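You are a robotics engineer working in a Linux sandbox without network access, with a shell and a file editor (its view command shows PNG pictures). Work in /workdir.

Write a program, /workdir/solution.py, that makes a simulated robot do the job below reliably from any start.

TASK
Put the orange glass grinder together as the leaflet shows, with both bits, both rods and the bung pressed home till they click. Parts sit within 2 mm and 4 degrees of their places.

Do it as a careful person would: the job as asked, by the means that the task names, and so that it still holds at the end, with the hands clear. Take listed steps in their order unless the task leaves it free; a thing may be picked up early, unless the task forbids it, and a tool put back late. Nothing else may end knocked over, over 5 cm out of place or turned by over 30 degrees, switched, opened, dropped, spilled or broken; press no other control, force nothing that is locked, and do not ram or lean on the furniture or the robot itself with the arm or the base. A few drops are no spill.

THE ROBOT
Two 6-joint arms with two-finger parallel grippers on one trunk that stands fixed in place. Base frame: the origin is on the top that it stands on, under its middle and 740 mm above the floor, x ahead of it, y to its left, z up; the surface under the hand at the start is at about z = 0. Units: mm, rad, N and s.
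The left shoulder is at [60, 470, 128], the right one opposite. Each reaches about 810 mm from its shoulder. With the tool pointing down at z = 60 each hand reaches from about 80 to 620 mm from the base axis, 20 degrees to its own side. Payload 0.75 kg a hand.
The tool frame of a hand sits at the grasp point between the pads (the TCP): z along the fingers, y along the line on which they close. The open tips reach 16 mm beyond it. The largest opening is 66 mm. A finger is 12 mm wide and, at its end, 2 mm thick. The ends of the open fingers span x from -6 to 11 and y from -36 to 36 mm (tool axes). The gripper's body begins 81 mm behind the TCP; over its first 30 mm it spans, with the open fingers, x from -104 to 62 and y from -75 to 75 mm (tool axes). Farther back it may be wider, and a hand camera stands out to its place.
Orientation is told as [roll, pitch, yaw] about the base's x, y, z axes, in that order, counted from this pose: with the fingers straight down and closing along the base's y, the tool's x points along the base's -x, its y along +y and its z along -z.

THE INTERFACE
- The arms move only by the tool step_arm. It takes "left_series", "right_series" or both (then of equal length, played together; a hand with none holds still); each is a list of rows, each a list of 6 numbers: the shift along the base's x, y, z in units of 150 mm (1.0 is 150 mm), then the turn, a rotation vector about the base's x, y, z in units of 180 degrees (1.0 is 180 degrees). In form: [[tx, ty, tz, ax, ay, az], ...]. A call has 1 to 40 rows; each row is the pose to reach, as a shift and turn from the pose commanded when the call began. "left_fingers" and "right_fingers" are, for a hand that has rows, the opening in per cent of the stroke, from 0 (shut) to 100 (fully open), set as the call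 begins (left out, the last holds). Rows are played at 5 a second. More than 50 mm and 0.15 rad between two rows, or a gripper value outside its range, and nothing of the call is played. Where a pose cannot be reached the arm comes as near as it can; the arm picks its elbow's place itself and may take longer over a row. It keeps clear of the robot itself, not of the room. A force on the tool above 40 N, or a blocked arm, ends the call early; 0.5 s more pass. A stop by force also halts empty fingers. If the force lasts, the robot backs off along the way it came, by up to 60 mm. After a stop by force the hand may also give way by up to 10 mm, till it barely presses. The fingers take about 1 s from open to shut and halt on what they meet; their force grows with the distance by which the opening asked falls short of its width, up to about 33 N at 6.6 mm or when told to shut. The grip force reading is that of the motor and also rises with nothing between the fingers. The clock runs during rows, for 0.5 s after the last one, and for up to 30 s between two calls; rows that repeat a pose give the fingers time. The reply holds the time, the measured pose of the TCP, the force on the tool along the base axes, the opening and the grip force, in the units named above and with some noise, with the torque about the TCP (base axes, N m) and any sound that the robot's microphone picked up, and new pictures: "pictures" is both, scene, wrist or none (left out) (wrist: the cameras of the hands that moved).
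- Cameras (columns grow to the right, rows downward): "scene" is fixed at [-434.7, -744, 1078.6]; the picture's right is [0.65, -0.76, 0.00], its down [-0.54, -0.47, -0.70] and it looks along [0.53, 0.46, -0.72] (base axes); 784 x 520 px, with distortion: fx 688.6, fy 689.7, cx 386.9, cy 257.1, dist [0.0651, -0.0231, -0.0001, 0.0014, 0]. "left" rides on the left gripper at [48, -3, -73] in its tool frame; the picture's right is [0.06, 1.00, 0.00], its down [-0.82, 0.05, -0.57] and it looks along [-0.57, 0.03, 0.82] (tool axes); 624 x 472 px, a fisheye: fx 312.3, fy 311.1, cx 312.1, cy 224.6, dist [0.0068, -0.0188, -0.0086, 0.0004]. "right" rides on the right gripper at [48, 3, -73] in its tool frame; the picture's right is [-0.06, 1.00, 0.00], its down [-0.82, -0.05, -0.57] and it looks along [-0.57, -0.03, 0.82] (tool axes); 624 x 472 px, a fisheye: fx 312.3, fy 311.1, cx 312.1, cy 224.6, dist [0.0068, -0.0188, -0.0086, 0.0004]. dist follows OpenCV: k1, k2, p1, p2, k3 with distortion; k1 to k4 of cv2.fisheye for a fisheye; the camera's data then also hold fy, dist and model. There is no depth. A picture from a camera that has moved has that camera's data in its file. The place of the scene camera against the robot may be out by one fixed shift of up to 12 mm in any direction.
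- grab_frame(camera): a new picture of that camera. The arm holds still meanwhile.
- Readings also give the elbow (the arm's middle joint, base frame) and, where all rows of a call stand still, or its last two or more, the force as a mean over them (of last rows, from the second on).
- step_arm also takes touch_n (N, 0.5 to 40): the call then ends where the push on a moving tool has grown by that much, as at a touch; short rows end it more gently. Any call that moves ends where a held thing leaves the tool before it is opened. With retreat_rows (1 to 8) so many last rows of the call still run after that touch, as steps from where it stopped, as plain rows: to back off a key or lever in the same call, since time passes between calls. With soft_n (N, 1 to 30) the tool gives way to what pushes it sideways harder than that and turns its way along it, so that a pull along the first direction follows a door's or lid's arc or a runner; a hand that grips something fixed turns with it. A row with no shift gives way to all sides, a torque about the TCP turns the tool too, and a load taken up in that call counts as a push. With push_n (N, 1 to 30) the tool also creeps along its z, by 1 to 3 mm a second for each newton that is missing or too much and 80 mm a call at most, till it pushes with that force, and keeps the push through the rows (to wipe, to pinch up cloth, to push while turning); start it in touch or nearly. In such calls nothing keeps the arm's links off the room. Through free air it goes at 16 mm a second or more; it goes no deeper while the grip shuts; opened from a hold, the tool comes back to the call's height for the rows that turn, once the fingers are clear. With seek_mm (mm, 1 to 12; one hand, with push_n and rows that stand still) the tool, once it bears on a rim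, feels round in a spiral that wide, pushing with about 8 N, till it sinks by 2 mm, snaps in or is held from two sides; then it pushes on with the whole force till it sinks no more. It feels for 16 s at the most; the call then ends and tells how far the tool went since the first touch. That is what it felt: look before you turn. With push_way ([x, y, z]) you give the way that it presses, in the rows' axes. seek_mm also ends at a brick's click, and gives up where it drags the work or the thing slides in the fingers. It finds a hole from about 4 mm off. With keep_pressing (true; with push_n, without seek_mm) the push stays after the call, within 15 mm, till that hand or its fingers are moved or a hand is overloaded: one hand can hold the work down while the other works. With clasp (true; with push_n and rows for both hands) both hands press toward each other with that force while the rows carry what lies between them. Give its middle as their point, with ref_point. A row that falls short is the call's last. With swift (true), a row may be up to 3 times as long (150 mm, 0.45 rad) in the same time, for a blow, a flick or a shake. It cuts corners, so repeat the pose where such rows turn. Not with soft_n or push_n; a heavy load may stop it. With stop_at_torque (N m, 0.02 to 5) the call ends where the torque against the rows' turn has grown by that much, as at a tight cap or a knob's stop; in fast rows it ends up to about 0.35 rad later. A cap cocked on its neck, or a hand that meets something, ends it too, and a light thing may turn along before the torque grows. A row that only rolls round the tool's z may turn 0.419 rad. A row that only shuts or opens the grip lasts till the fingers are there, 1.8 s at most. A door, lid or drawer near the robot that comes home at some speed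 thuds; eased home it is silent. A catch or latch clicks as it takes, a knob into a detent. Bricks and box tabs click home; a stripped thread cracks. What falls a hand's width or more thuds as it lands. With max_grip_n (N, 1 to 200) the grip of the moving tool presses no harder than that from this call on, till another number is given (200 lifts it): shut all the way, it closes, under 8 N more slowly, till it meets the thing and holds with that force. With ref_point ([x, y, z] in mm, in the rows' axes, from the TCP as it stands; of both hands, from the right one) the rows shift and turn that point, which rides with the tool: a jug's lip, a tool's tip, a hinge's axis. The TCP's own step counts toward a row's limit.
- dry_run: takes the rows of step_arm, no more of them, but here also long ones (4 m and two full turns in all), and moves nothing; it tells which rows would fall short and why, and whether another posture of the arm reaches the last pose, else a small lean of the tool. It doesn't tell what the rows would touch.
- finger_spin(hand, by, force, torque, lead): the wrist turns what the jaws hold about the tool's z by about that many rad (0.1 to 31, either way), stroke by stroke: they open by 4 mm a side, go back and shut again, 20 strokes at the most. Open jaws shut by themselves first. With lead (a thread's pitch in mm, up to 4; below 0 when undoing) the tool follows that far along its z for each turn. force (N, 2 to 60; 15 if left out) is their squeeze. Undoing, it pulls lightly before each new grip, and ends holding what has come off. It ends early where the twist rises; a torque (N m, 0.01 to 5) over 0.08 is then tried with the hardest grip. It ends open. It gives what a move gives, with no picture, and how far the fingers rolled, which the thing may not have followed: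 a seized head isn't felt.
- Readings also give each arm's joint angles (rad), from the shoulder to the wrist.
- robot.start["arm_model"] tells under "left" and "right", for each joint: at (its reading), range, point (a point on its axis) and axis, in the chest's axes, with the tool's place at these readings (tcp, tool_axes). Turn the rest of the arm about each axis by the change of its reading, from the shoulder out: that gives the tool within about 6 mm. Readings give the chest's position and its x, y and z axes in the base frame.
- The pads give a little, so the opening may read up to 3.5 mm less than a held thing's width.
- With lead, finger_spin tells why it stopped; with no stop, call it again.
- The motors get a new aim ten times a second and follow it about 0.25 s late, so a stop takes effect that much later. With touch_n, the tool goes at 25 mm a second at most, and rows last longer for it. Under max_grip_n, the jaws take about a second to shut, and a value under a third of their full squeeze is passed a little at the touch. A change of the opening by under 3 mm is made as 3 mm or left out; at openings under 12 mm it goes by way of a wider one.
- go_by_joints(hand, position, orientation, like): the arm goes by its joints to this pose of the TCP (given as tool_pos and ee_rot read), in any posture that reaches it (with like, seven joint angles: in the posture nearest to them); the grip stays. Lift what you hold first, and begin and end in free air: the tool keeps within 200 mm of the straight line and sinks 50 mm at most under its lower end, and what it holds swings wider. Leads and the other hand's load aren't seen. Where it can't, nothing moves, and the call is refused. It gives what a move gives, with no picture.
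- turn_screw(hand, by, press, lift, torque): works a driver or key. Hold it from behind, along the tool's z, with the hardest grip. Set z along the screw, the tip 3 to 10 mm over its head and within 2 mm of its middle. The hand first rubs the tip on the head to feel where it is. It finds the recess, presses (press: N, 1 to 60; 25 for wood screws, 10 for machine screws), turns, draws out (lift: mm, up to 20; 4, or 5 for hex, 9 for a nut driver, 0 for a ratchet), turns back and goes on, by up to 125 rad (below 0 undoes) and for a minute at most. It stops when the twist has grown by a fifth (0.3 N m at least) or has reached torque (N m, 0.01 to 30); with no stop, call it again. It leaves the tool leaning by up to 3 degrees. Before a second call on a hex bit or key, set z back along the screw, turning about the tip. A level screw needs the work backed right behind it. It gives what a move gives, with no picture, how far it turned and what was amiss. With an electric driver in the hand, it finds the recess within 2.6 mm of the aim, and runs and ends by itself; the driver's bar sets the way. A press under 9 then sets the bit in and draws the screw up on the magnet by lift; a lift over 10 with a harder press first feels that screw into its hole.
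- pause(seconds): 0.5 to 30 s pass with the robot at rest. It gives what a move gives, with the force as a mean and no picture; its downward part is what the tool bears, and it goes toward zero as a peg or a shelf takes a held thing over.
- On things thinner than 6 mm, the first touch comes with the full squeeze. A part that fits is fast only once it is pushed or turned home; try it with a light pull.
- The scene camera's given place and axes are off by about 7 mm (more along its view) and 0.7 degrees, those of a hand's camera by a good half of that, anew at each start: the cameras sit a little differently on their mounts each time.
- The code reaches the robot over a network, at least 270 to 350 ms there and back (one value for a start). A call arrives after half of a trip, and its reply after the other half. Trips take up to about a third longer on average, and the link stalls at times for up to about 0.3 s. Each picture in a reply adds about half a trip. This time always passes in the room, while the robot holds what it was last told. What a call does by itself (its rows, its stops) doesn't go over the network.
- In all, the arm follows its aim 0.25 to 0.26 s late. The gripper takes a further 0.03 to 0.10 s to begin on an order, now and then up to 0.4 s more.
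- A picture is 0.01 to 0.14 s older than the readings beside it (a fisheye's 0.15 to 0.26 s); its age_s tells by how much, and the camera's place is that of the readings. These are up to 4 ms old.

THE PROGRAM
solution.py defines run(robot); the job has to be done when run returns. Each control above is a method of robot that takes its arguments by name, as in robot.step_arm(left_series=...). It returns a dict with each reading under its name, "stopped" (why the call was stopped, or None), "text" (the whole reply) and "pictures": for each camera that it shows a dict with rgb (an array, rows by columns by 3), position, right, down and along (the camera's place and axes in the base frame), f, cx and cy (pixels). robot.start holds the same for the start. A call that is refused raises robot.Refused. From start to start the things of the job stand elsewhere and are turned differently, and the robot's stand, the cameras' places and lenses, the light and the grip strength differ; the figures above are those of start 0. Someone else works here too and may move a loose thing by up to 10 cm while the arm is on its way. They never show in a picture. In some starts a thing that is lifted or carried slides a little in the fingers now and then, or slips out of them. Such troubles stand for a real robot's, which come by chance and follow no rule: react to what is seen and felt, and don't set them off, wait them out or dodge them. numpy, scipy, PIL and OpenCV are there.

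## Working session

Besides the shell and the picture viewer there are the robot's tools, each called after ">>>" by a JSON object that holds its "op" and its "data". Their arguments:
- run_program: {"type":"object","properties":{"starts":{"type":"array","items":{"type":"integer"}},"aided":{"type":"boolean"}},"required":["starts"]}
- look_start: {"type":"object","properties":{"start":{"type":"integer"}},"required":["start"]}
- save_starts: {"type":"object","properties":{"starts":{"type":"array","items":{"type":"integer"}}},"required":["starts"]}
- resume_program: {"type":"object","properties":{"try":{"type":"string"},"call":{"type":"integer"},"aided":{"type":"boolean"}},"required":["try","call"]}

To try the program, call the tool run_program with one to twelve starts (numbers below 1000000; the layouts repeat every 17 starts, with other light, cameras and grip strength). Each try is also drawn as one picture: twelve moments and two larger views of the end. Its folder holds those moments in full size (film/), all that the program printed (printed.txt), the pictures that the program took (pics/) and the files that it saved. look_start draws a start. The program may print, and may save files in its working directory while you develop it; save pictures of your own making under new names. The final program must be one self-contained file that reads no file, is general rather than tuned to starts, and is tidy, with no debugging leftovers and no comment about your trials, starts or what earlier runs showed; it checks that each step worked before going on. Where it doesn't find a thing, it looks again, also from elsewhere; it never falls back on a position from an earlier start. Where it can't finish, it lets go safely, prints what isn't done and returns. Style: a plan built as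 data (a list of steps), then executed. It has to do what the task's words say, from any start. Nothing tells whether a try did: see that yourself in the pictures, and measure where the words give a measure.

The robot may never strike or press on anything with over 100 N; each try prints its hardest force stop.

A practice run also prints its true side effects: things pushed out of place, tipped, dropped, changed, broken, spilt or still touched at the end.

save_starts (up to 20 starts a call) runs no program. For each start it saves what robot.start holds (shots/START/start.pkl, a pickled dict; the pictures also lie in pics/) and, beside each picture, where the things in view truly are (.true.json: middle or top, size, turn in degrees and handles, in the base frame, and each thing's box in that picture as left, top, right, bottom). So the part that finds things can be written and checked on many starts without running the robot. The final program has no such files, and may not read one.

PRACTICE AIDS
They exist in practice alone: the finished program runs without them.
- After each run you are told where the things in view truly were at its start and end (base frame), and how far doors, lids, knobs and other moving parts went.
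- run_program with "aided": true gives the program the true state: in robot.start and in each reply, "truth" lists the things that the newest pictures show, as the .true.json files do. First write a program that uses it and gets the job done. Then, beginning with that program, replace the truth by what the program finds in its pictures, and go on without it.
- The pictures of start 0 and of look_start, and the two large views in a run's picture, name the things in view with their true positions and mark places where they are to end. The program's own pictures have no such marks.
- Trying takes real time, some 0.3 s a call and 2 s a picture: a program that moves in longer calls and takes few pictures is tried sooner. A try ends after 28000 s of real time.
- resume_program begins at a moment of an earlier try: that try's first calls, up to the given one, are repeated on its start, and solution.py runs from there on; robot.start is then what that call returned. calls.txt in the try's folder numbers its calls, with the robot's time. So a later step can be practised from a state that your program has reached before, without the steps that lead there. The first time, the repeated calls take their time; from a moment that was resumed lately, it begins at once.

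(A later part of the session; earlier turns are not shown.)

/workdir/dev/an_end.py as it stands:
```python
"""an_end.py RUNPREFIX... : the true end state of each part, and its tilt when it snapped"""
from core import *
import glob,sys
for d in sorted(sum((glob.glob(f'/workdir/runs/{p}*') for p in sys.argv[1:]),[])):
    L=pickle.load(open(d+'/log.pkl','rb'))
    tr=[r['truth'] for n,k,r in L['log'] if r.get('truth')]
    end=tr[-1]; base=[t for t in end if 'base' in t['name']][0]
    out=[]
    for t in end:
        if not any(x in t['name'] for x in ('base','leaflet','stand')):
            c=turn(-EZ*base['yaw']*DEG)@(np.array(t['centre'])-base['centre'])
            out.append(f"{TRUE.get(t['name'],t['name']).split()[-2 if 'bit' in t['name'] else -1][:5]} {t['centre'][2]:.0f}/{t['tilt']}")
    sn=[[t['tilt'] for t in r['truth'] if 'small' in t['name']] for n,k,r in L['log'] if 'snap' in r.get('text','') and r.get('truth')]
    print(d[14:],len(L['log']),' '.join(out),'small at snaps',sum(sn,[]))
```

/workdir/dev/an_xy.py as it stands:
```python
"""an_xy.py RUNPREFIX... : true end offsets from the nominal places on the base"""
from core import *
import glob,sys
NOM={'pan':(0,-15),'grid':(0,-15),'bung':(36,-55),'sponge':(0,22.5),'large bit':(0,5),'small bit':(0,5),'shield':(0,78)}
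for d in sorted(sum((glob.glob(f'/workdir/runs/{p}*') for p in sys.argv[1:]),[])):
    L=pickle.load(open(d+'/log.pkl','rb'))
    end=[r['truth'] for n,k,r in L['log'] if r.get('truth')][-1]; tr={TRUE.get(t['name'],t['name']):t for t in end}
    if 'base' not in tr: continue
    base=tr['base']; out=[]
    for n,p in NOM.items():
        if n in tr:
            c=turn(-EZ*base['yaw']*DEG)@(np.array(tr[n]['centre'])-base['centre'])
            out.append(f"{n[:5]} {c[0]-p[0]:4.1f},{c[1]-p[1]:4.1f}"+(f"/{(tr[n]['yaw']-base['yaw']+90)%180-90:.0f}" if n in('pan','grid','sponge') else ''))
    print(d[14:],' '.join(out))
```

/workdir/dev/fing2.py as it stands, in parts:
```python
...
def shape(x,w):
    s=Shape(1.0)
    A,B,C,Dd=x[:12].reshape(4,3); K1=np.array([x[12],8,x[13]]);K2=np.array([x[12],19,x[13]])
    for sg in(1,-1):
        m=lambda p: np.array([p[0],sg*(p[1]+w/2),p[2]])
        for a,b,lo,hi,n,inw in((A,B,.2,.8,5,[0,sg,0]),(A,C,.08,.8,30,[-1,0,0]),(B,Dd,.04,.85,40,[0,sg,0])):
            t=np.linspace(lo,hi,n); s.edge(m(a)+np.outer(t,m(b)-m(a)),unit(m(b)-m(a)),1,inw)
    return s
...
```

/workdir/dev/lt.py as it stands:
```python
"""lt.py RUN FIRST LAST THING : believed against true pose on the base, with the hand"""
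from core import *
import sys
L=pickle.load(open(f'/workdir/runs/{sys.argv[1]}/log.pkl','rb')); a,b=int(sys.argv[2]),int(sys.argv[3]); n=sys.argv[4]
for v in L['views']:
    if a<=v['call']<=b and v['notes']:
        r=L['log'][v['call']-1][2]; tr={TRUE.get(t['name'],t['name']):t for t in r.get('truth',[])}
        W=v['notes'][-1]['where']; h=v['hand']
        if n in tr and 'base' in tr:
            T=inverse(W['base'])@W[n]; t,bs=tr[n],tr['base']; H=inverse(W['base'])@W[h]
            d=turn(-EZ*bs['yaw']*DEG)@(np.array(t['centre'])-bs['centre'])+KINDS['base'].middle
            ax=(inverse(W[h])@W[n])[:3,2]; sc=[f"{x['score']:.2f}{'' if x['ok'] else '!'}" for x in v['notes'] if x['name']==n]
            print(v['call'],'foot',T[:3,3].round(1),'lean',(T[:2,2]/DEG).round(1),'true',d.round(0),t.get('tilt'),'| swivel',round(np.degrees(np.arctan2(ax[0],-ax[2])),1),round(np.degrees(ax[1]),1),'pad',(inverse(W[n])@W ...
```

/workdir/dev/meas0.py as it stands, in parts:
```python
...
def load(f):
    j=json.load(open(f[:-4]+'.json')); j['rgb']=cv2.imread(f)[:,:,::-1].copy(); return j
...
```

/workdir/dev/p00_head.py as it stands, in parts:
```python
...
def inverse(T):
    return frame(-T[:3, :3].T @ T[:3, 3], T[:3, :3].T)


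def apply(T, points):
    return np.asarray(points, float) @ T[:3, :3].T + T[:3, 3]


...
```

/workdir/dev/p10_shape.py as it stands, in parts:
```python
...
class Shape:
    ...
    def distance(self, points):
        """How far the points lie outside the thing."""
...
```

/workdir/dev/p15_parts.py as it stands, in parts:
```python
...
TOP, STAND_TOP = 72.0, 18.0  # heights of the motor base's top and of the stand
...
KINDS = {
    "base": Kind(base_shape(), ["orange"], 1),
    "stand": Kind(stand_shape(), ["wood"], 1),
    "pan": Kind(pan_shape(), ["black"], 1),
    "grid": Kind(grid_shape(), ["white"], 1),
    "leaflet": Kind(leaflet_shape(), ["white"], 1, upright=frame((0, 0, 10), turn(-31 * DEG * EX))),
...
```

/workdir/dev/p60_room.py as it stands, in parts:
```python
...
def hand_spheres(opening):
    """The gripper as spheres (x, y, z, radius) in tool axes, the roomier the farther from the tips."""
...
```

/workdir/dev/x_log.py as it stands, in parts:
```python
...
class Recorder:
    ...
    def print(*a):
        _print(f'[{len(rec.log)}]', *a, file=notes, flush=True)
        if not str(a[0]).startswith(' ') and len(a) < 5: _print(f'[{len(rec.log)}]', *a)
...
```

```bash
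cd /workdir/dev; export OMP_NUM_THREADS=1; python an_end.py 030; python an_xy.py 030; sed -n 1,400p ../runs/030_start5/notes.txt | awk -F'[][]' '$2>160'
```

```text
030_start0 649 pan 85/0 grid 103/0 spong 99/0 shiel 133/0 large 105/0 small 131/1 bung 101/0 rod 96/0 rod 96/0 small at snaps [0, 0, 3, 1, 1]
030_start1 831 pan 85/0 grid 103/0 spong 99/0 shiel 133/0 large 105/0 small 131/1 bung 101/1 rod 96/0 rod 96/0 small at snaps [0, 0, 5, 1, 1]
030_start2 698 pan 85/0 grid 103/0 spong 99/0 shiel 133/0 large 105/0 small 131/0 bung 101/0 rod 96/0 rod 96/0 small at snaps [0, 0, 1, 0, 0]
030_start3 722 pan 85/0 grid 103/0 spong 99/0 shiel 133/0 small 131/0 bung 101/0 rod 96/0 rod 96/0 small at snaps [0, 5, 1, 1]
030_start4 625 pan 85/0 grid 103/0 spong 99/0 shiel 133/0 large 105/0 small 131/1 bung 101/0 rod 96/0 rod 96/0 small at snaps [0, 0, 5, 1, 1]
030_start5 377 pan 85/0 grid 103/0 spong 23/0 shiel 69/0 large 11/0 small 15/0 bung 314/79 rod 42/0 rod 42/0 small at snaps []
030_start0 pan -0.5, 0.9/1 grid -1.4,-0.2/1 bung -1.1, 0.3 spong -1.3,-0.5/1 large -0.5,-0.0 small  0.5, 0.1
030_start1 pan -0.9,-1.1/0 grid -0.9,-1.1/0 bung -1.4,-0.9 spong -0.6,-0.1/0 large  0.3, 0.4 small -0.1,-0.5
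030_start2 pan  1.0, 0.0/0 grid  1.0, 0.0/0 bung  2.0, 0.0 spong  1.0,-0.5/0 large  0.0, 0.0 small  0.0, 0.0
030_start3 pan -0.0,-1.1/-1 grid -0.0,-1.1/-1 bung -0.8,-2.1 spong  0.4,-1.3/-1 small -0.5,-1.0
030_start4 pan -0.0, 1.0/0 grid -0.0, 0.0/0 bung  0.0, 0.0 spong  0.0, 0.5/0 large  0.0, 0.0 small  0.0, 0.0
030_start5 pan -0.7, 0.9/0 grid -1.5, 2.0/0 bung -536.3,242.9 spong 200.2,100.6/-17 large 323.6,-85.2 small 246.7,79.5
[165]    felt [0.5 1.6 1.1] [ 0.6  2.7 10.6]
[167]    seen [0.7 1.1 1.1] 
[170]    after True [0.79 0.51 0.63]
[183] bung left 0.3 tilt -30 at [ 0.  0. 16.] False
[185] bung: lost sight of it on the way down
[188] bung left 6.84 tilt -90 at [ 0.  0. 14.] True
[191] bung left 6.54 tilt -90 at [ 0.  0. 14.] True
[197]    close left [12.57  1.17  0.88  0.17]
[208]    grasp [ 0.53 -0.    0.24]
[217]    close bung [18.06  0.61  0.16  0.45]
[226] bung left 2.2 tilt -53 at [ 0.  0. 16.] False
[232]    close left [13.16  1.89  0.35  0.42]
[241]    grasp [ 0.43 -1.63  0.35]
[246]       only ['grid', 'bung']
[248]       only ['grid', 'bung']
[250]       only ['grid', 'bung']
[252]       only ['grid', 'bung']
[252]    close bung [13.93  0.49  1.25  0.33]
[255]       only ['grid', 'bung']
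[257]    rim 7 [0.38 1.22 0.32]
[262]       only ['grid']
[264]       only ['grid']
[264]    circle 1.5 1 [0.1 5.7 0.8] [0.8 0.7 6.9]  
[266]       only ['grid', 'bung']
[266]    circle 2 1 [ 1.9 10.9  8.5] [-1.3  3.7  7. ]  
[280]       only ['grid']
[280]    upright [-8.5 10.7 12.   1.8] [ 0.4 10.9  1.4]
[282]       only ['grid']
[282]    circle 2.5 1 [1.2 9.5 1.4] [ 2.7  5.1 11. ]  
[282]    felt [1.2 9.5 1.4] [ 2.7  5.1 11. ]
[284]       only ['grid']
[284]    seen [1.1 9.5 1.5] 
[286]       only ['grid', 'bung']
[288]       only ['grid', 'bung']
[290]       only ['grid', 'bung']
[290]    close bung [ 9.68  1.65 -2.19  0.24]
[293]       only ['grid', 'bung']
[297]    rim 7 [0.42 2.5  9.8 ]
[302]       only ['grid']
[317]       only ['grid']
[317]    upright [-10.4  13.8  13.    1.4] [1.1 8.  4.5]
[319]       only ['grid']
[319]    circle 1.5 1 [2.2 7.9 4.5] [ 1.4  8.6 12.2]  
[326]       only ['grid']
[326]    upright [-4.7 13.3  5.   2.5] [2.3 7.8 6.3]
[328]       only ['grid']
[328]    circle 2 1 [3.8 6.9 6.4] [-0.4  7.6 12.2]  
[343]       only ['grid']
[343]    upright [ 6.2 13.4 13.   1.4] [5.1 7.  0.5]
[345]       only ['grid']
[345]    circle 2.5 1 [5.  7.  0.2] [ 0.6 -7.  10.6]  
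[345]    felt [5.  7.  0.2] [ 0.6 -7.  10.6]
[347]       only ['grid']
[347]    seen [5.1 7.2 0.1] 
[349]       only ['grid', 'bung']
[351]       only ['grid']
[353]       only ['grid']
[353]    close bung [7.9  1.93 7.4  0.87]
[355]       only ['grid']
[357]       only ['grid']
[357]    circle 1.5 1 [ 0.2 25.9  2. ] [ 2.3 -4.2 12.2]  
[359]       only ['grid']
[359]    circle 2 1 [ 0.4 25.9  1.7] [ 1.8 -3.6 13.1]  
[361]       only ['grid']
[361]    circle 2.5 1 [ 0.9 26.1  1.5] [ 2.  -3.7 16.2]  
[361]    felt [ 0.9 26.1  1.5] [ 2.  -3.7 16.2]
[363]       only ['grid']
[363]    seen [ 0.6 26.2  1.6] 
[364] bung: it didn't go in
[367] bung: no way to put it down
[368] bung: no way to put it down
[369] bung: no way to put it down
[370] bung: no way to put it down
[371] bung: no way to put it down
[372] bung: no way to put it down
[373] bung: no way to put it down
[374] bung: no way to put it down
[375] bung: no way to put it down
[377] not done: bung, sponge, large bit, small bit, first rod, second rod, shield
```

```bash
cd /workdir/dev; export OMP_NUM_THREADS=1; python lt.py 030_start5 183 365 bung; python sv.py 030_start5 238 302 1.2 c
```

```text
183 foot [-211.6   53.3    3.7] lean [ 18.  -37.3] true [-206.   45.   13.] 90 | swivel -45.9 -5.6 pad [-2.5 75.2 57.8] hx [-0.6  0.8] 0.58
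185 foot [-211.6   53.3    3.7] lean [ 18.  -37.3] true [-206.   45.   13.] 90 | swivel -30.2 -0.2 pad [ 1.1 32.  48.7] hx [-0.6  0.8] 0.34!
188 foot [-202.    34.8   11.2] lean [-28.6  49.6] true [-206.   45.   13.] 90 | swivel -104.7 -43.5 pad [-25.7  59.4  -5.7] hx [ 1.  -0.2] 0.83
191 foot [-202.    35.3   11.2] lean [-28.4  49.8] true [-206.   45.   13.] 90 | swivel -90.1 10.8 pad [-1.3 68.2 -3.5] hx [ 0.3 -0.9] 0.81
193 foot [-202.    35.2   11.2] lean [-28.4  49.8] true [-206.   45.   13.] 90 | swivel -89.9 -0.3 pad [-0.2 43.7 14.3] hx [ 0.5 -0.9] 0.75
195 foot [-202.    35.2   11.3] lean [-28.4  49.8] true [-206.   45.   13.] 90 | swivel -90.3 -0.1 pad [-0.6 32.6 15.8] hx [ 0.5 -0.9] 0.77
197 foot [-202.    35.2   11.3] lean [-28.4  49.8] true [-206.   45.   13.] 90 | swivel -90.0 -0.0 pad [-1.1 20.9 13.8] hx [ 0.5 -0.9] 0.75
204 foot [-202.    35.2   11.3] lean [-28.4  49.8] true [-206.   45.   13.] 90 | swivel -89.8 -0.0 pad [-0.4  2.1 14.2] hx [ 0.5 -0.9] 0.65
211 foot [-205.    34.8   55.2] lean [-28.4  49.8] true [-209.   45.   57.] 90 | swivel -89.5 0.1 pad [ 0.   0.  13.9] hx [ 0.5 -0.9] 0.57
213 foot [-252.6  -68.    62.8] lean [10.6 56.3] true [-252.  -58.   65.] 90 | swivel -89.6 0.1 pad [ 0.   0.2 13.8] hx [-0.2 -1. ] 0.60
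215 foot [-254.4  -65.6   42.5] lean [11.3 56.2] true [-253.  -56.   44.] 90 | swivel -89.7 0.1 pad [ 0.   0.4 13.7] hx [-0.2 -1. ] 0.61
217 foot [-254.3  -66.2   24.6] lean [10.6 56.3] true [-253.  -57.   27.] 90 | swivel -89.7 0.2 pad [ 0.   0.5 13.7] hx [-0.2 -1. ] 0.61
226 foot [-247.4  -68.    11.8] lean [10.5 56.3] true [-246.  -57.   13.] 90 | swivel -90.3 29.1 pad [ 9.4 68.7 -0.3] hx [-0.7 -0.8] 0.78
228 foot [-247.3  -67.9   11.8] lean [10.4 56.3] true [-246.  -57.   13.] 90 | swivel -52.4 -0.2 pad [ 0.3 42.2 16. ] hx [-0.1 -0.8] 0.77
230 foot [-247.3  -67.8   11.8] lean [10.4 56.3] true [-246.  -57.   13.] 90 | swivel -52.6 -0.1 pad [-1.8 33.1 18.1] hx [-0.1 -0.8] 0.78
232 foot [-247.3  -67.8   11.8] lean [10.4 56.3] true [-246.  -57.   13.] 90 | swivel -52.8 -0.3 pad [-1.9 20.3 17.1] hx [-0.1 -0.8] 0.80
239 foot [-247.3  -67.8   11.8] lean [10.4 56.3] true [-246.  -57.   13.] 90 | swivel -52.7 0.5 pad [ 0.4  2.5 16.6] hx [-0.2 -0.8] 0.80
244 foot [-249.5  -67.4   56. ] lean [10.6 56.3] true [-248.  -57.   57.] 90 | swivel -52.8 -0.0 pad [ 0.  -1.4 16.4] hx [-0.1 -0.8] 0.67
246 foot [ 41.8 -26.5 130.9] lean [ 0.1 -0.1] true [ 41. -25. 143.] 0 | swivel -52.9 0.0 pad [-0.  -1.4 16.4] hx [-0.3  0.5] 0.53
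248 foot [ 36.2 -55.8 135.2] lean [ 0.1 -0. ] true [ 35. -55. 147.] 0 | swivel -52.9 0.0 pad [ 0.  -1.3 16.4] hx [-0.3  0.5] 0.60
250 foot [ 36.6 -53.9 122.6] lean [-0.1 -0.1] true [ 36. -53. 134.] 0 | swivel -53.0 0.0 pad [-0.  -1.2 16.4] hx [-0.3  0.5] 0.57
252 foot [ 36.2 -54.5 109.9] lean [-0.2 -0.1] true [ 35. -54. 122.] 1 | swivel -53.0 0.1 pad [ 0.  -1.4 16.4] hx [-0.3  0.5] 0.68
255 foot [ 35.2 -55.  102.9] lean [ 0.1 -0. ] true [ 34. -55. 115.] 0 | swivel -53.0 0.1 pad [ 0.  -1.6 16.4] hx [-0.3  0.5] 0.70
262 foot [ 36.  -55.1  96.7] lean [0.  0.3] true [ 35. -55. 109.] 1 | swivel -53.0 0.1 pad [ 0.  -1.6 16.4] hx [-0.3  0.5] 0.38!
264 foot [ 36.8 -55.   96.3] lean [-0.5  0.5] true [ 36. -54. 108.] 1 | swivel -53.0 0.1 pad [ 0.  -1.6 16.4] hx [-0.3  0.5] 0.31!
266 foot [ 37.8 -56.7 101.6] lean [-4.7  7. ] true [ 36. -54. 108.] 1 | swivel -45.4 -0.5 pad [ 0.2 -1.1 10.7] hx [-0.3  0.5] 0.46
280 foot [ 37.6 -55.9 101.6] lean [ 0.1 -1.4] true [ 37. -56. 107.] 1 | swivel -54.8 -1.1 pad [ 0.5 -1.1 10.2] hx [-0.3  0.5]
282 foot [ 38.2 -56.5 100.1] lean [ 0.3 -1.4] true [ 38. -56. 106.] 2 | swivel -54.8 -1.1 pad [ 0.5 -1.1 10.2] hx [-0.3  0.5]
284 foot [ 38.1 -56.5 100.1] lean [ 0.3 -1.5] true [ 37. -56. 106.] 3 | swivel -54.8 -1.1 pad [ 0.5 -1.1 10.2] hx [-0.3  0.5] 0.48!
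286 foot [ 36.  -54.9 119.1] lean [ 1.9 -1.9] true [ 36. -56. 131.] 3 | swivel -55.8 0.2 pad [ 0.1 -2.  16.1] hx [-0.3  0.5] 0.68
288 foot [ 38.2 -53.9 118.4] lean [-0.3 -0.3] true [ 37. -54. 130.] 0 | swivel -55.8 0.4 pad [ 0.1 -2.  16.1] hx [-0.3  0.5] 0.68
290 foot [ 37.8 -53.9 106.5] lean [-0.  0.] true [ 37. -54. 118.] 0 | swivel -55.8 0.5 pad [ 0.1 -2.  16.1] hx [-0.3  0.5] 0.64
293 foot [ 37.5 -56.1 103. ] lean [-4.6  8.3] true [ 36. -55. 113.] 1 | swivel -46.2 0.4 pad [ 0.2 -2.8 13.8] hx [-0.3  0.5] 0.53
302 foot [ 37.2 -55.9  98.9] lean [-5.5  8.7] true [ 36. -55. 108.] 1 | swivel -46.2 0.4 pad [ 0.2 -2.8 13.8] hx [-0.3  0.5]
317 foot [ 36.7 -55.6  98.8] lean [-2.6  3.8] true [ 37. -55. 108.] 1 | swivel -51.9 -0.3 pad [ 1.5 -2.7 13.3] hx [-0.3  0.5]
319 foot [ 38.  -57.3  98.6] lean [-2.4  3.9] true [ 38. -56. 108.] 6 | swivel -51.9 -0.3 pad [ 1.5 -2.7 13.3] hx [-0.3  0.5]
326 foot [ 38.1 -57.3  98.6] lean [ 3.3 -5.2] true [ 40. -58. 108.] 16 | swivel -62.5 -0.2 pad [ 1.5 -2.7 13.4] hx [-0.3  0.5]
328 foot [ 39.  -58.6  97.6] lean [ 3.2 -5.5] true [ 40. -59. 108.] 22 | swivel -62.5 -0.2 pad [ 1.5 -2.7 13.4] hx [-0.3  0.5]
343 foot [ 39.5 -59.   97.7] lean [ 0.  -0.5] true [ 39. -57. 107.] 23 | swivel -56.8 0.1 pad [ 0.9 -2.7 12.3] hx [-0.3  0.5]
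345 foot [ 37.6 -58.7  97.8] lean [ 0.1 -0.1] true [ 36. -56. 107.] 22 | swivel -56.8 0.1 pad [ 0.9 -2.7 12.3] hx [-0.3  0.5]
347 foot [ 37.7 -58.8  97.9] lean [-0. -0.] true [ 36. -56. 107.] 22 | swivel -56.8 0.1 pad [ 0.9 -2.7 12.3] hx [-0.3  0.5]
349 foot [ 34.6 -54.8 121.7] lean [ 10.4 -15.5] true [ 35. -56. 134.] 23 | swivel -75.4 0.9 pad [ 0.3 -1.4 15.9] hx [-0.3  0.5] 0.54
351 foot [ 36.7 -53.1 116.8] lean [-0.3 -0.3] true [ 36. -52. 129.] 4 | swivel -75.4 0.9 pad [ 0.3 -1.4 15.9] hx [-0.1  0.2]
353 foot [ 36.8 -52.7 116.3] lean [-0.9  0.3] true [ 36. -52. 128.] 3 | swivel -75.4 0.9 pad [ 0.3 -1.4 15.9] hx [-0.1  0.2]
355 foot [ 36.9 -52.6 117.1] lean [-1.4  0.5] true [ 36. -52. 129.] 3 | swivel -75.4 0.9 pad [ 0.3 -1.4 15.9] hx [-0.1  0.2]
357 foot [ 34.9 -53.7 116.9] lean [-2.   0.1] true [ 34. -52. 129.] 3 | swivel -75.4 0.9 pad [ 0.3 -1.4 15.9] hx [-0.1  0.2]
359 foot [ 35.  -53.5 116.8] lean [-1.7  0.2] true [ 34. -52. 129.] 3 | swivel -75.4 0.9 pad [ 0.3 -1.4 15.9] hx [-0.1  0.2]
361 foot [ 35.7 -53.  117. ] lean [-1.5  0.5] true [ 34. -51. 129.] 3 | swivel -75.4 0.9 pad [ 0.3 -1.4 15.9] hx [-0.1  0.2]
363 foot [ 35.4 -53.2 117.1] lean [-1.6  0.3] true [ 34. -52. 129.] 3 | swivel -75.4 0.9 pad [ 0.3 -1.4 15.9] hx [-0.1  0.2]
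239 l bung 0.80 0.80 s44 x0 |
244 l bung 0.67 0.81 s26 x3 |
246 l grid 0.84 0.84 s228 x3 | bung 0.53 0.72 s20 x0 |
248 l grid 0.88 0.88 s147 x3 | bung 0.60 0.74 s22 x0 |
250 l grid 0.89 0.76 s198 x1 | bung 0.57 0.71 s21 x0 |
252 l base!! 0.38 0.87 s2 x-1 | grid 0.88 0.70 s229 x0 | bung 0.68 0.71 s26 x2 |
255 l base!! 0.24 0.92 s4 x-1 | grid 0.83 0.67 s205 x2 | bung 0.70 0.72 s27 x1 |
262 l base!! 0.00 0.14 s0 x-1 | grid 0.87 0.51 s178 x1 | bung!! 0.38 0.02 s5 x-1 |
264 l base!! 0.00 0.07 s0 x-1 | grid 0.86 0.40 s177 x3 | bung!! 0.31 0.00 s6 x-1 |
266 l base!! 0.00 0.07 s0 x-1 | grid 0.87 0.42 s178 x0 | bung 0.46 0.00 s13 x5 |
280 l base!! 0.00 0.13 s0 x-1 | grid 0.84 0.45 s164 x6 |
282 l base!! 0.00 0.19 s0 x-1 | grid 0.84 0.44 s164 x0 |
284 l base!! 0.00 0.17 s0 x-1 | grid 0.83 0.40 s162 x0 | bung!! 0.48 0.00 s9 x-1 |
286 l grid 0.89 0.79 s207 x8 | bung 0.68 0.73 s23 x6 |
288 l grid 0.89 0.74 s210 x3 | bung 0.68 0.77 s23 x0 |
290 l base!! 0.00 0.93 s0 x-1 | grid 0.83 0.62 s200 x1 | bung 0.64 0.74 s22 x0 |
293 l base!! 0.00 0.25 s0 x-1 | grid 0.85 0.57 s170 x1 | bung!! 0.66 0.27 s9 x-1 | bung!! 0.66 0.27 s9 x-1 | bung 0.53 0.21 s14 x2 |
302 l base!! 0.00 0.07 s0 x-1 | grid 0.85 0.34 s178 x1 |
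```

View /workdir/tmp/a.png

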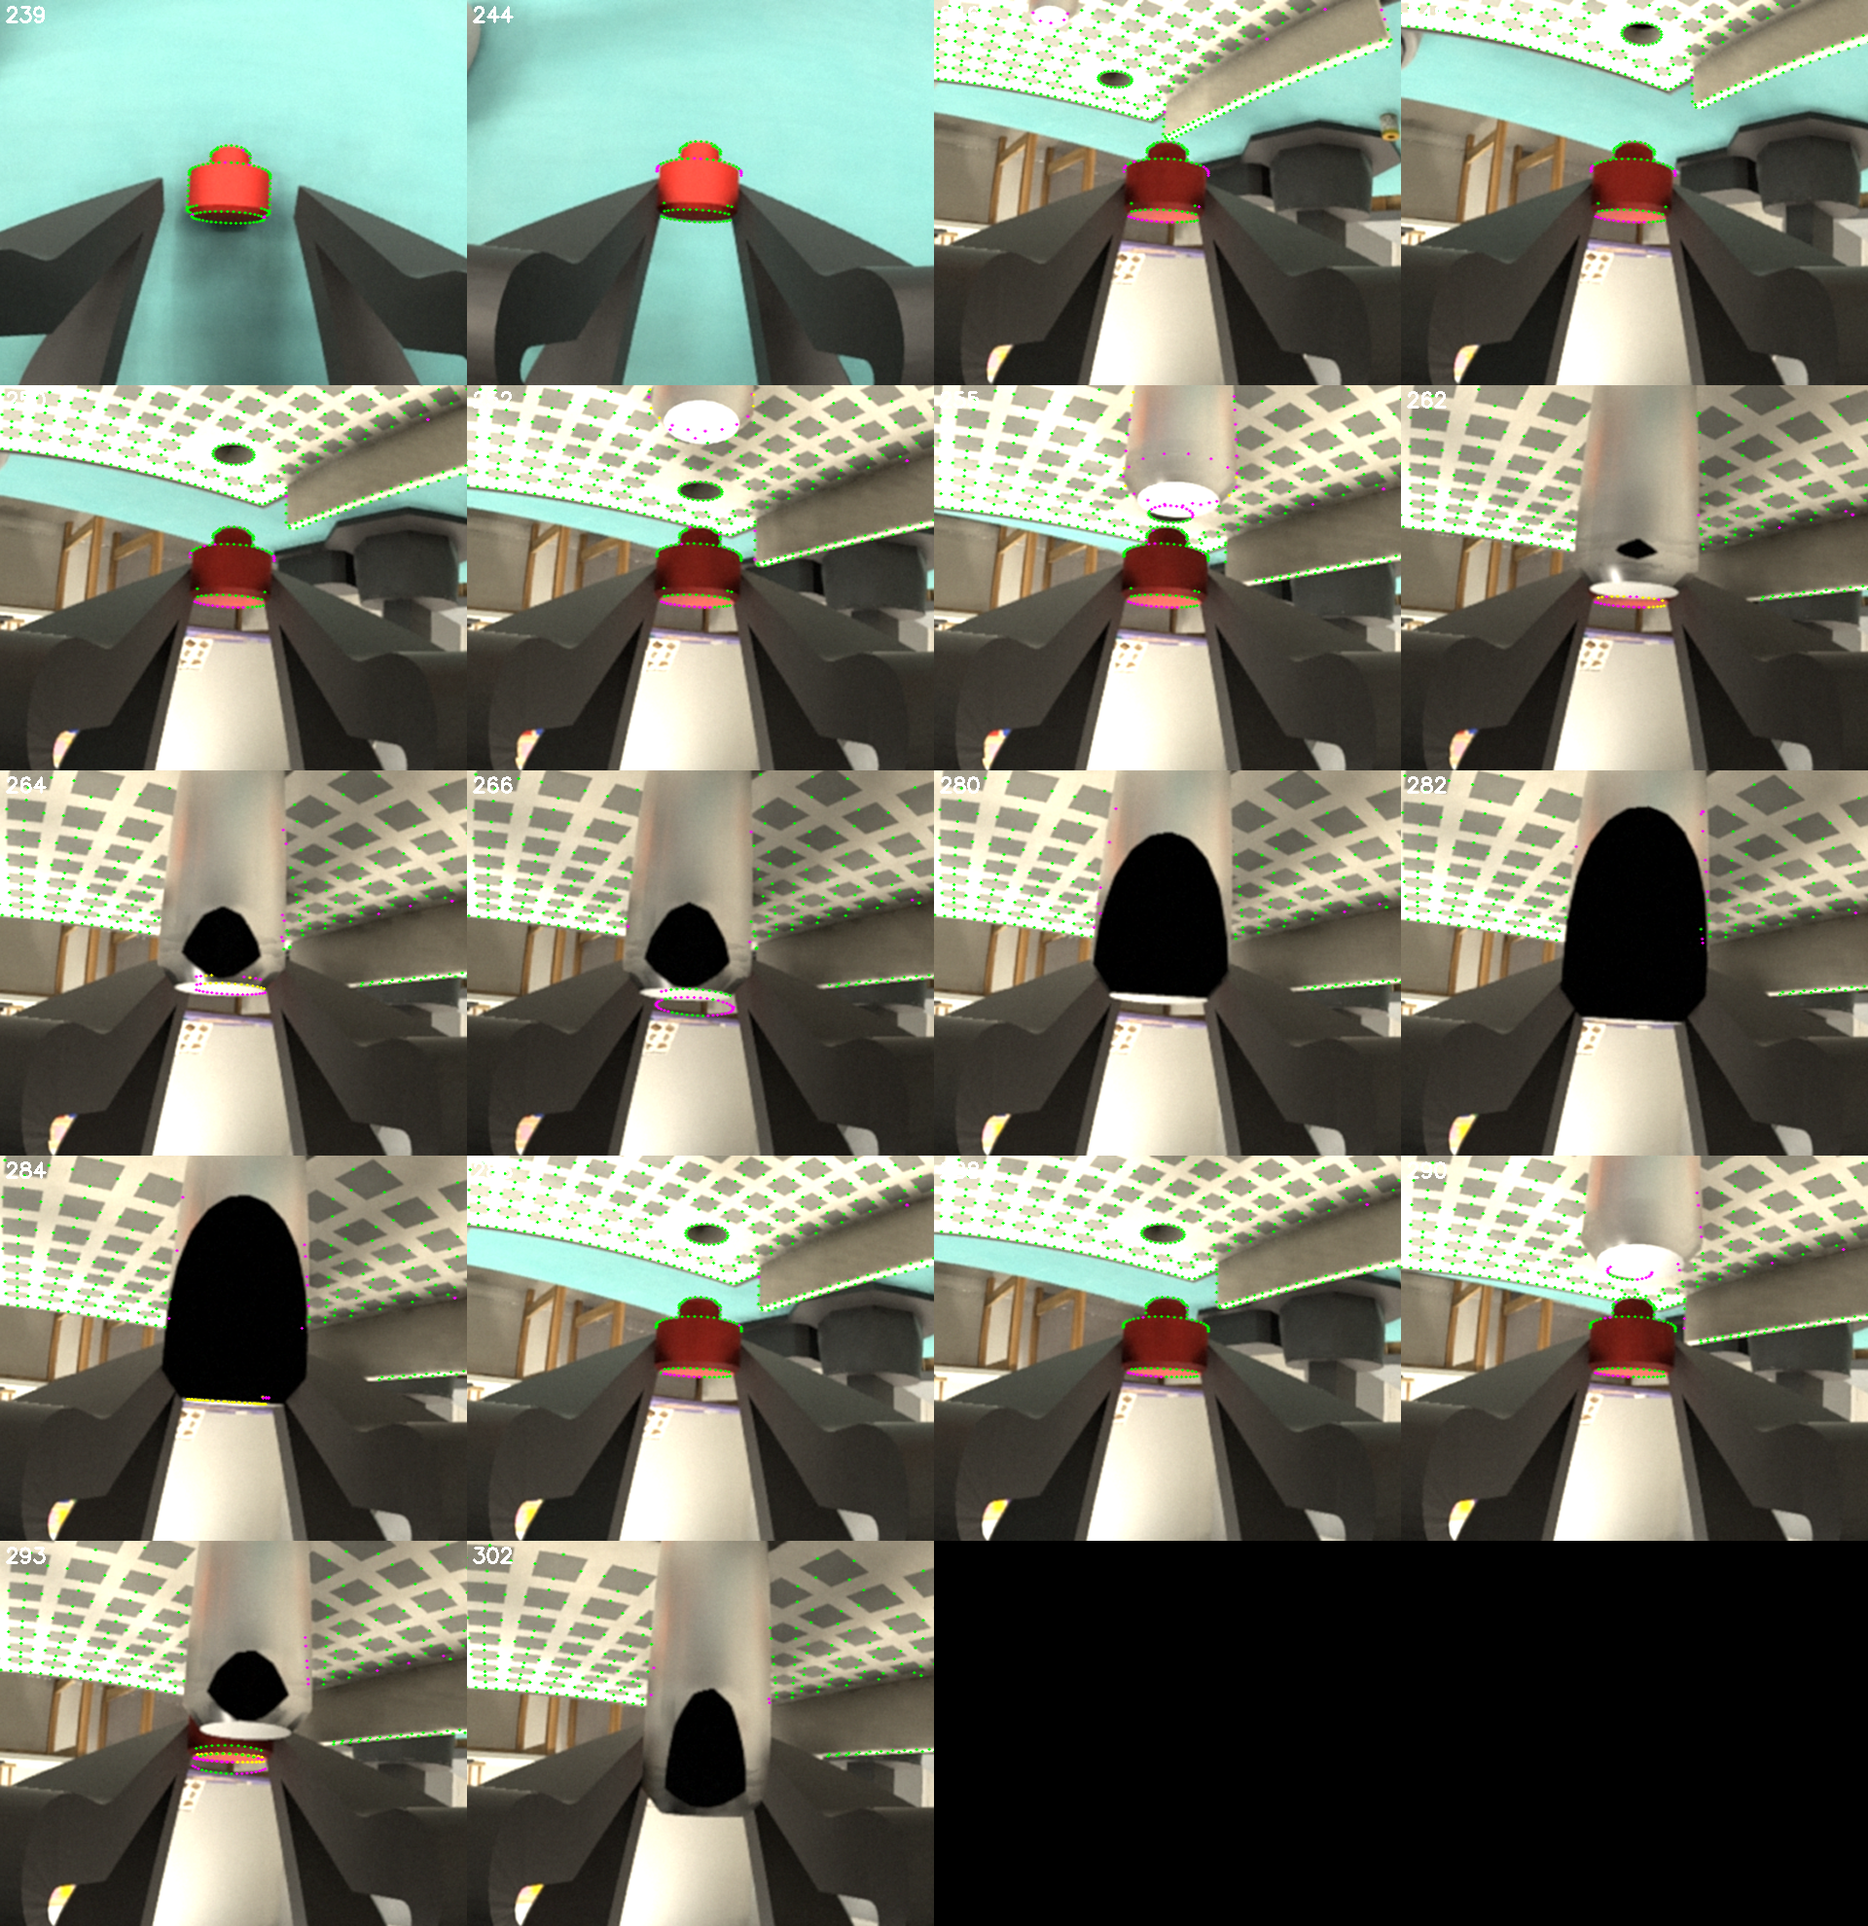

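```bash
cd /workdir/dev; export OMP_NUM_THREADS=1; cat > t_c.py <<'E'
from core import *
L=pickle.load(open('/workdir/runs/030_start5/log.pkl','rb'))
for v in L['views']:
    if 250<=v['call']<=365 and v['notes']:
        W=v['notes'][-1]['where']; T=inverse(W['left'])@W['base']
        tip=apply(T,(0,5,TOP+52.5)); sp=hand_spheres(22)
        d=KINDS['base'].shape.distance(apply(inverse(T),sp[:,:3]))-sp[:,3]
        cam=inverse(W['left'])@W['left camera']
        print(v['call'],'shaft tip in tool',tip,'axis',T[:3,2],'gap',d.min().round(1),sp[d.argmin()],'in cam',apply(inverse(cam),tip), L['log'][v['call']-1][2]['left_force'])
E
python t_c.py
```

```text
Traceback (most recent call last):
  File "/workdir/dev/t_c.py", line 9, in <module>
    print(v['call'],'shaft tip in tool',tip,'axis',T[:3,2],'gap',d.min().round(1),sp[d.argmin()],'in cam',apply(inverse(cam),tip), L['log'][v['call']-1][2]['left_force'])
                                                                                                                                   ~~~~~~~~~~~~~~~~~~~~~~~~^^^^^^^^^^^^^^
KeyError: 'left_force'
```

```bash
cd /workdir/dev; export OMP_NUM_THREADS=1; sed -i "s/\[v\['call'\]-1\]\[2\]\['left_force'\]/[v['call']-2][2].get('left_force')/" t_c.py; python t_c.py
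```

```text
250 shaft tip in tool [ 56.52  -2.41 -36.61] axis [-0.8  0.  -0.6] gap 18.5 [ 54.   0. -84.  26.] in cam [  0.01 -31.18  24.34] [1.2, -3.5, 4.4]
252 shaft tip in tool [ 46.67  -1.82 -44.65] axis [-0.8   0.01 -0.6 ] gap 10.5 [ 54.   0. -84.  26.] in cam [  0.01 -18.48  23.46] [1.6, -1.8, 3.6]
255 shaft tip in tool [ 41.13  -0.77 -48.89] axis [-0.8  0.  -0.6] gap 7.6 [ 54.   0. -84.  26.] in cam [  0.72 -11.47  23.23] [-2.0, 5.0, 1.0]
262 shaft tip in tool [ 36.12  -1.25 -53.17] axis [-0.8 -0.  -0.6] gap 5.7 [ 54.   0. -84.  26.] in cam [-0.06 -4.93 22.6 ] [-3.5, 7.7, 5.8]
264 shaft tip in tool [ 35.44  -1.93 -53.82] axis [-0.81  0.   -0.59] gap 5.5 [ 54.   0. -84.  26.] in cam [-0.78 -4.04 22.44] [0.8, 0.7, 6.9]
266 shaft tip in tool [ 35.15  -1.95 -54.05] axis [-0.81  0.   -0.59] gap 5.5 [ 54.   0. -84.  26.] in cam [-0.83 -3.67 22.41] [-1.3, 3.7, 7.0]
280 shaft tip in tool [ 35.53  -1.62 -55.19] axis [-0.8  -0.01 -0.59] gap 4.3 [ 54.   0. -84.  26.] in cam [-0.47 -3.31 21.27] [4.8, 6.8, 11.4]
282 shaft tip in tool [ 34.96  -1.35 -56.63] axis [-0.8  -0.01 -0.6 ] gap 3.4 [ 54.   0. -84.  26.] in cam [-0.23 -2.   20.44] [2.7, 5.1, 11.0]
284 shaft tip in tool [ 35.11  -1.3  -56.51] axis [-0.8  -0.01 -0.6 ] gap 3.4 [ 54.   0. -84.  26.] in cam [-0.16 -2.19 20.45] [0.7, -2.6, 1.5]
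286 shaft tip in tool [ 54.53  -0.16 -40.74] axis [-0.8  -0.01 -0.6 ] gap 14.2 [ 54.   0. -84.  26.] in cam [  2.14 -27.06  22.19] [-0.7, -1.1, -4.8]
288 shaft tip in tool [ 51.51  -1.73 -42.98] axis [-0.83  0.01 -0.56] gap 11.8 [ 54.   0. -84.  26.] in cam [  0.39 -23.37  22.05] [6.6, -15.2, -0.8]
290 shaft tip in tool [ 41.46  -1.24 -49.56] axis [-0.83  0.01 -0.56] gap 6.8 [ 54.   0. -84.  26.] in cam [  0.27 -11.36  22.48] [0.6, 0.3, 4.4]
293 shaft tip in tool [ 36.93  -0.65 -52.83] axis [-0.83  0.   -0.56] gap 5.6 [ 54.   0. -84.  26.] in cam [ 0.58 -5.75 22.44] [-2.9, 4.9, 1.3]
302 shaft tip in tool [ 32.32  -0.64 -55.15] axis [-0.83  0.01 -0.55] gap 6.0 [ 54.   0. -84.  26.] in cam [ 0.32 -0.65 23.19] [1.8, -1.9, 8.6]
317 shaft tip in tool [ 32.4   -0.57 -56.21] axis [-0.83 -0.   -0.55] gap 5.1 [ 54.   0. -84.  26.] in cam [ 0.39 -0.1  22.29] [1.2, 12.9, 10.8]
319 shaft tip in tool [ 33.46  -0.11 -58.03] axis [-0.83 -0.01 -0.55] gap 3.0 [ 54.   0. -84.  26.] in cam [ 0.92  0.11 20.21] [1.4, 8.6, 12.2]
326 shaft tip in tool [ 34.63   0.12 -60.34] axis [-0.83 -0.   -0.55] gap 0.4 [ 54.   0. -84.  26.] in cam [ 1.23  0.5  17.66] [-0.9, 11.3, 7.8]
328 shaft tip in tool [ 34.98   0.04 -62.19] axis [-0.83  0.   -0.56] gap -1.3 [ 54.   0. -84.  26.] in cam [ 1.18  1.29 15.94] [-0.4, 7.6, 12.2]
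343 shaft tip in tool [ 33.54  -0.21 -62.07] axis [-0.83  0.01 -0.55] gap -0.4 [ 54.   0. -84.  26.] in cam [ 0.84  2.37 16.86] [-1.5, -2.8, 8.4]
345 shaft tip in tool [ 32.45   0.21 -61.09] axis [-0.84  0.   -0.55] gap 1.0 [ 54.   0. -84.  26.] in cam [ 1.19  2.72 18.3 ] [0.6, -7.0, 10.6]
347 shaft tip in tool [ 32.59   0.2  -61.09] axis [-0.84  0.   -0.55] gap 0.9 [ 54.   0. -84.  26.] in cam [ 1.18  2.61 18.22] [1.0, -1.9, 1.1]
349 shaft tip in tool [ 54.15   1.1  -45.46] axis [-0.83  0.   -0.55] gap 9.3 [ 54.   0. -84.  26.] in cam [  3.38 -23.95  18.6 ] [-1.3, -0.3, -5.8]
351 shaft tip in tool [ 28.15  -0.93 -54.85] axis [-0.97  0.02 -0.25] gap 4.8 [ 54.   0. -84.  26.] in cam [-0.25  2.57 25.86] [-0.7, -2.7, 3.1]
353 shaft tip in tool [ 26.7   -0.82 -54.81] axis [-0.97  0.03 -0.24] gap 4.9 [ 54.   0. -84.  26.] in cam [-0.23  3.73 26.73] [1.6, -3.3, 8.7]
355 shaft tip in tool [ 26.84  -0.86 -54.61] axis [-0.97  0.03 -0.23] gap 4.9 [ 54.   0. -84.  26.] in cam [-0.27  3.5  26.82] [1.2, -2.4, 10.8]
357 shaft tip in tool [ 26.78   0.36 -54.54] axis [-0.97  0.05 -0.23] gap 5.0 [ 54.   0. -84.  26.] in cam [ 0.95  3.57 26.95] [2.3, -4.2, 12.2]
359 shaft tip in tool [ 26.76   0.26 -54.52] axis [-0.97  0.04 -0.23] gap 5.0 [ 54.   0. -84.  26.] in cam [ 0.85  3.57 26.98] [1.8, -3.6, 13.1]
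361 shaft tip in tool [ 26.77  -0.02 -54.41] axis [-0.97  0.03 -0.23] gap 5.1 [ 54.   0. -84.  26.] in cam [ 0.57  3.48 27.05] [2.0, -3.7, 16.2]
363 shaft tip in tool [ 26.93   0.13 -54.42] axis [-0.97  0.04 -0.23] gap 5.1 [ 54.   0. -84.  26.] in cam [ 0.73  3.37 26.96] [-0.7, 0.4, 1.3]
```

```bash
cd /workdir/dev; export OMP_NUM_THREADS=1; sed -n 1,400p ../runs/030_start1/notes.txt | awk -F'[][]' '$2>190 && $2<440' | grep -v only; echo; sed -n 1,400p ../runs/030_start2/notes.txt | awk -F'[][]' '$2>190 && $2<400' | grep -v only; grep -n -i "stop" ../runs/030_start1/calls.txt | head; python lt.py 030_start1 262 345 sponge
```

```text
[195]    rim 7 [ 0.54 -0.99  0.45]
[199]    felt [0.3 3.5 1.1] [ 1.3  5.5 14.3]
[201]    seen [0.2 3.8 0.7] 
[203]    circle 1.3 4 [0.1 4.3 1. ] [1.  4.8 7.9]  
[205]    circle 1.3 4 [0.2 4.  1.1] [-1.3 -3.7  5. ]  
[207]    circle 1.3 4 [0.2 4.  1.1] [ 0.9  3.1 13.7]  
[209]    circle 1.3 4 [0.3 3.6 0.9] [-0.1 -1.4 12.2]  
[211]    circle 1.3 4 [0.  0.1 0.6] [ 2.6  8.  22.1] CLICK 
[213]    circle 1.3 4 [ 0.  -0.2  0.3] [ 2.2  4.6 26.5] CLICK 
[218]    middle [ 1.19  0.85 13.8 ]
[223]    middle [ 1.2   0.84 13.69]
[228]    middle [ 1.61  0.86 13.7 ]
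[233]    middle [ 1.14  0.91 13.67]
[240]    after True [0.47 0.11 1.64]
[242] sponge right -0.28 tilt 0 at [ 0.  0. 36.] False
[248]    close right [18.53  1.38  0.66  0.35]
[256]    grasp [0.43 0.01 0.51]
[266]    close sponge [17.05  2.6   0.44  0.47]
[279]    rim 22 [ 0.27 -0.41  2.96]
[282]    felt [ 2.  20.5  2.6] [3.5 2.9 9.2]
[284]    seen [ 2.  20.4  2.6] 
[290]    close sponge [11.56  0.24 -0.91  0.38]
[299]    rim 22 [ 1.21 -1.06  5.15]
[305]    felt [ 1.2 11.6  7.8] [ 2.2  2.5 14.2]
[307]    seen [ 0.9 15.4  4. ] 
[313]    close sponge [7.97 1.89 1.19 0.56]
[319]    rim 22 [0.29 2.86 0.26]
[329]    felt [1.  0.6 0.7] [ 4.2  6.7 16.7]
[331]    seen [4.6 5.7 9.8] 
[332] sponge: it didn't go in
[340]    close sponge [17.51  3.21  2.49  0.51]
[358] sponge left -0.09 tilt -15 at [ 0.  0. 36.] False
[364]    close left [21.67  1.1  -0.22  0.3 ]
[372]    grasp [ 0.54 -0.02  0.36]
[382]    close sponge [8.99 3.64 7.31 0.66]
[386]    close sponge [17.56  1.26 -5.07  0.51]
[390]    close sponge [13.75  0.51  2.82  0.54]
[398]    rim 22 [0.25 2.82 0.78]
[409]    felt [ 2.1 -0.1  1.7] [  4.8 -12.5   9.8]
[411]    seen [ 0.5 -0.2  0.8] 
[414]    after True [0.38 0.65 0.27]
[417] large bit right 0.13 tilt 0 at [ 0.  0. 16.] False
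[423]    close right [24.93  2.13 -0.14  0.43]
[431]    grasp [0.59 0.2  0.24]

[194]    rim 7 [0.4  0.67 0.07]
[200]    circle 1.5 1 [0.1 3.8 0.3] [-1.4  1.5  7.4]  
[201]    felt [0.1 3.7 0.3] [ 0.4 -2.3 11.8]
[203]    seen [0.1 3.9 0.3] 
[205]    circle 1.3 4 [0.1 4.2 0.6] [  1.5 -10.7   9.7]  
[207]    circle 1.3 4 [0.3 4.2 0.5] [-0.6 -5.6 10.6]  
[209]    circle 1.3 4 [0.3 3.8 0.2] [-0.2 -3.9 11.9]  
[211]    circle 1.3 4 [ 0.1 -0.   0.5] [ 0.2 -4.6 14.4] CLICK 
[213]    circle 1.3 4 [ 0.4 -0.4  0.3] [ 0.1 -0.5 20.7] CLICK 
[215]    circle 1.3 4 [ 0.5 -0.6  0.5] [-2.3  3.4 20.6] CLICK 
[217]    circle 1.3 4 [ 0.8 -0.7  0.9] [ 0.6 -5.6 30.4] CLICK 
[222]    middle [ 1.23  0.3  14.43]
[227]    middle [ 1.21  0.29 14.33]
[232]    middle [ 1.2   0.29 14.25]
[237]    middle [ 1.2   0.28 14.23]
[244]    after True [0.25 0.55 0.95]
[247] sponge right -0.22 tilt -7 at [ 0.  0. 36.] False
[253]    close right [19.6   0.96  0.44  0.26]
[262]    grasp [ 0.4  -0.59  0.2 ]
[273]    close sponge [13.13  0.54 -0.14  0.4 ]
[278]    rim 22 [0.38 1.61 0.52]
[282]    felt [ 1.4 21.8  7.4] [-1.4 -3.9  0.5]
[284]    seen [ 1.6 21.7  7.5] 
[290]    close sponge [11.64  1.02 -2.34  0.24]
[298]    rim 22 [0.44 1.69 0.4 ]
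[302]    felt [ 0.5 20.1  2.6] [0.3 4.2 4.2]
[304]    seen [ 0.6 19.9  2.7] 
[310]    close sponge [12.57  0.39 -2.16  0.18]
[318]    rim 22 [ 0.31 -0.82  0.19]
[321]    felt [ 0.7 20.9  1.1] [-0.2  1.5  3.6]
[323]    seen [ 0.5 20.4  1.5] 
[324] sponge: it didn't go in
[334]    close sponge [12.52  0.41  0.34  0.15]
[338]    rim 22 [0.28 2.48 0.15]
[347]    felt [0.7 0.3 0.9] [1.9 1.7 9.2]
[349]    seen [0.4 0.5 0.8] 
[352]    after True [1.04 0.62 1.33]
[354] large bit right -0.24 tilt -15 at [ 0.  0. 13.] False
[360]    close right [24.95  0.89  0.34  0.38]
[369]    grasp [0.55 0.33 0.69]
[379]    close large bit [14.51  0.46  0.53  0.1 ]
[388]    rim 30.5 [ 0.23 -0.11  0.15]
[395]    felt [0.6 7.5 0.6] [-1.5 -1.6 12.5]
[397]    seen [0.4 7.4 0.6] 
[399]    circle 1.3 4 [0.4 7.4 0.6] [ 1.1 -0.1  3.7]  
262 foot [ -1.2  22.8 131.2] lean [-0.2 -0.6] true [ -2.  23. 156.] 0 | swivel 0.5 0.0 pad [-0.   1.1 35.2] hx [-0.  1.] 0.55
264 foot [ -1.   21.3 126.3] lean [0.5 0.5] true [ -1.  21. 151.] 1 | swivel 0.5 0.0 pad [-0.   1.  35.1] hx [-0.  1.] 0.56
266 foot [ -3.5  23.4 109.7] lean [ 0.5 -0. ] true [ -3.  24. 134.] 0 | swivel 0.5 0.1 pad [-0.   1.  35.1] hx [0. 1.] 0.50
275 foot [-1.1 23.7 97.4] lean [-0.3 -3. ] true [ -1.  22. 123.] 0 | swivel -2.3 -0.4 pad [ 0.   1.7 36.1] hx [-0.  1.] 0.56
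282 foot [-2.6 21.4 96.8] lean [ 0.  -2.7] true [ -3.  20. 123.] 1 | swivel -2.3 -0.4 pad [ 0.   1.7 36.1] hx [0. 1.]
284 foot [-2.5 21.2 96.8] lean [-0.  -2.7] true [ -2.  20. 123.] 1 | swivel -2.3 -0.4 pad [ 0.   1.7 36.1] hx [0. 1.]
286 foot [ -2.2  21.4 128.1] lean [0.3 0. ] true [ -2.  22. 153.] 1 | swivel 0.4 -0.1 pad [ 0.1  1.2 35.2] hx [0. 1.] 0.55
288 foot [ -2.4  21.5 121. ] lean [0.5 0.3] true [ -2.  22. 146.] 1 | swivel 0.5 0.0 pad [ 0.1  1.1 35. ] hx [-0.  1.] 0.57
290 foot [ -0.8  23.  108.6] lean [0.4 0. ] true [ -0.  23. 133.] 1 | swivel 0.5 0.1 pad [ 0.   1.  34.9] hx [0. 1.] 0.54
293 foot [ -0.8  24.7 100.9] lean [ 0.3 -5.1] true [ -0.  23. 128.] 1 | swivel -4.7 0.1 pad [ 0.   2.4 37.1] hx [-0.  1.] 0.53
303 foot [-1.6 23.4 95.9] lean [ 0.5 -7.8] true [ -1.  20. 123.] 0 | swivel -7.4 -0.1 pad [ 0.   2.7 37.3] hx [0. 1.] 0.46
307 foot [-1.  21.4 91.9] lean [ 0.2 -3.9] true [ -1.  21. 123.] 5 | swivel -3.6 -0.5 pad [-0.1  2.7 33.3] hx [0. 1.] 0.50
309 foot [ -0.4  19.6 131.3] lean [0.1 5.2] true [ -0.  21. 156.] 5 | swivel 5.7 -0.6 pad [-0.1 -0.2 27.6] hx [0. 1.] 0.59
311 foot [  0.   22.7 117.5] lean [-0.2 -0.1] true [  0.  22. 142.] 0 | swivel 5.7 -0.7 pad [-0.  -0.3 27.4] hx [-0.  1.] 0.56
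313 foot [ -2.1  20.8 110.7] lean [0.4 0.4] true [ -1.  21. 135.] 1 | swivel 5.7 -0.7 pad [-0.  -0.3 27.6] hx [-0.  1.] 0.53
316 foot [ -0.8  22.5 104.2] lean [0.1 0.2] true [ -1.  22. 129.] 0 | swivel 5.7 -0.8 pad [-0.  -0.3 27.5] hx [-0.  1.] 0.53
323 foot [-1.3 22.6 96.1] lean [-0.1 -0.6] true [ -1.  21. 120.] 1 | swivel 4.7 -1.1 pad [-0.2 -0.8 27. ] hx [-0.  1.] 0.63
331 foot [-1.1 16.9 82.3] lean [-0.1  9.8] true [ -1.  21. 102.] 1 | swivel 15.1 -0.9 pad [-0.2 -0.1 22.7] hx [-0.  1.] 0.58
336 foot [169.5 -10.   46.3] lean [8.  5.8] true [173. -10.  72.] 10 | swivel 5.8 -0.9 pad [ 0.1 -0.3 27.5] hx [-0.8 -0.6] 0.65
338 foot [176.1  -2.5  29.9] lean [0.2 0.3] true [177.  -4.  56.] 0 | swivel 5.8 -1.0 pad [ 0.1 -0.4 27.4] hx [-0.8 -0.6] 0.69
340 foot [174.   -6.5  14.9] lean [0.3 0.7] true [174.  -8.  40.] 1 | swivel 5.7 -1.0 pad [ 0.1 -0.3 27.5] hx [-0.8 -0.6] 0.65
```

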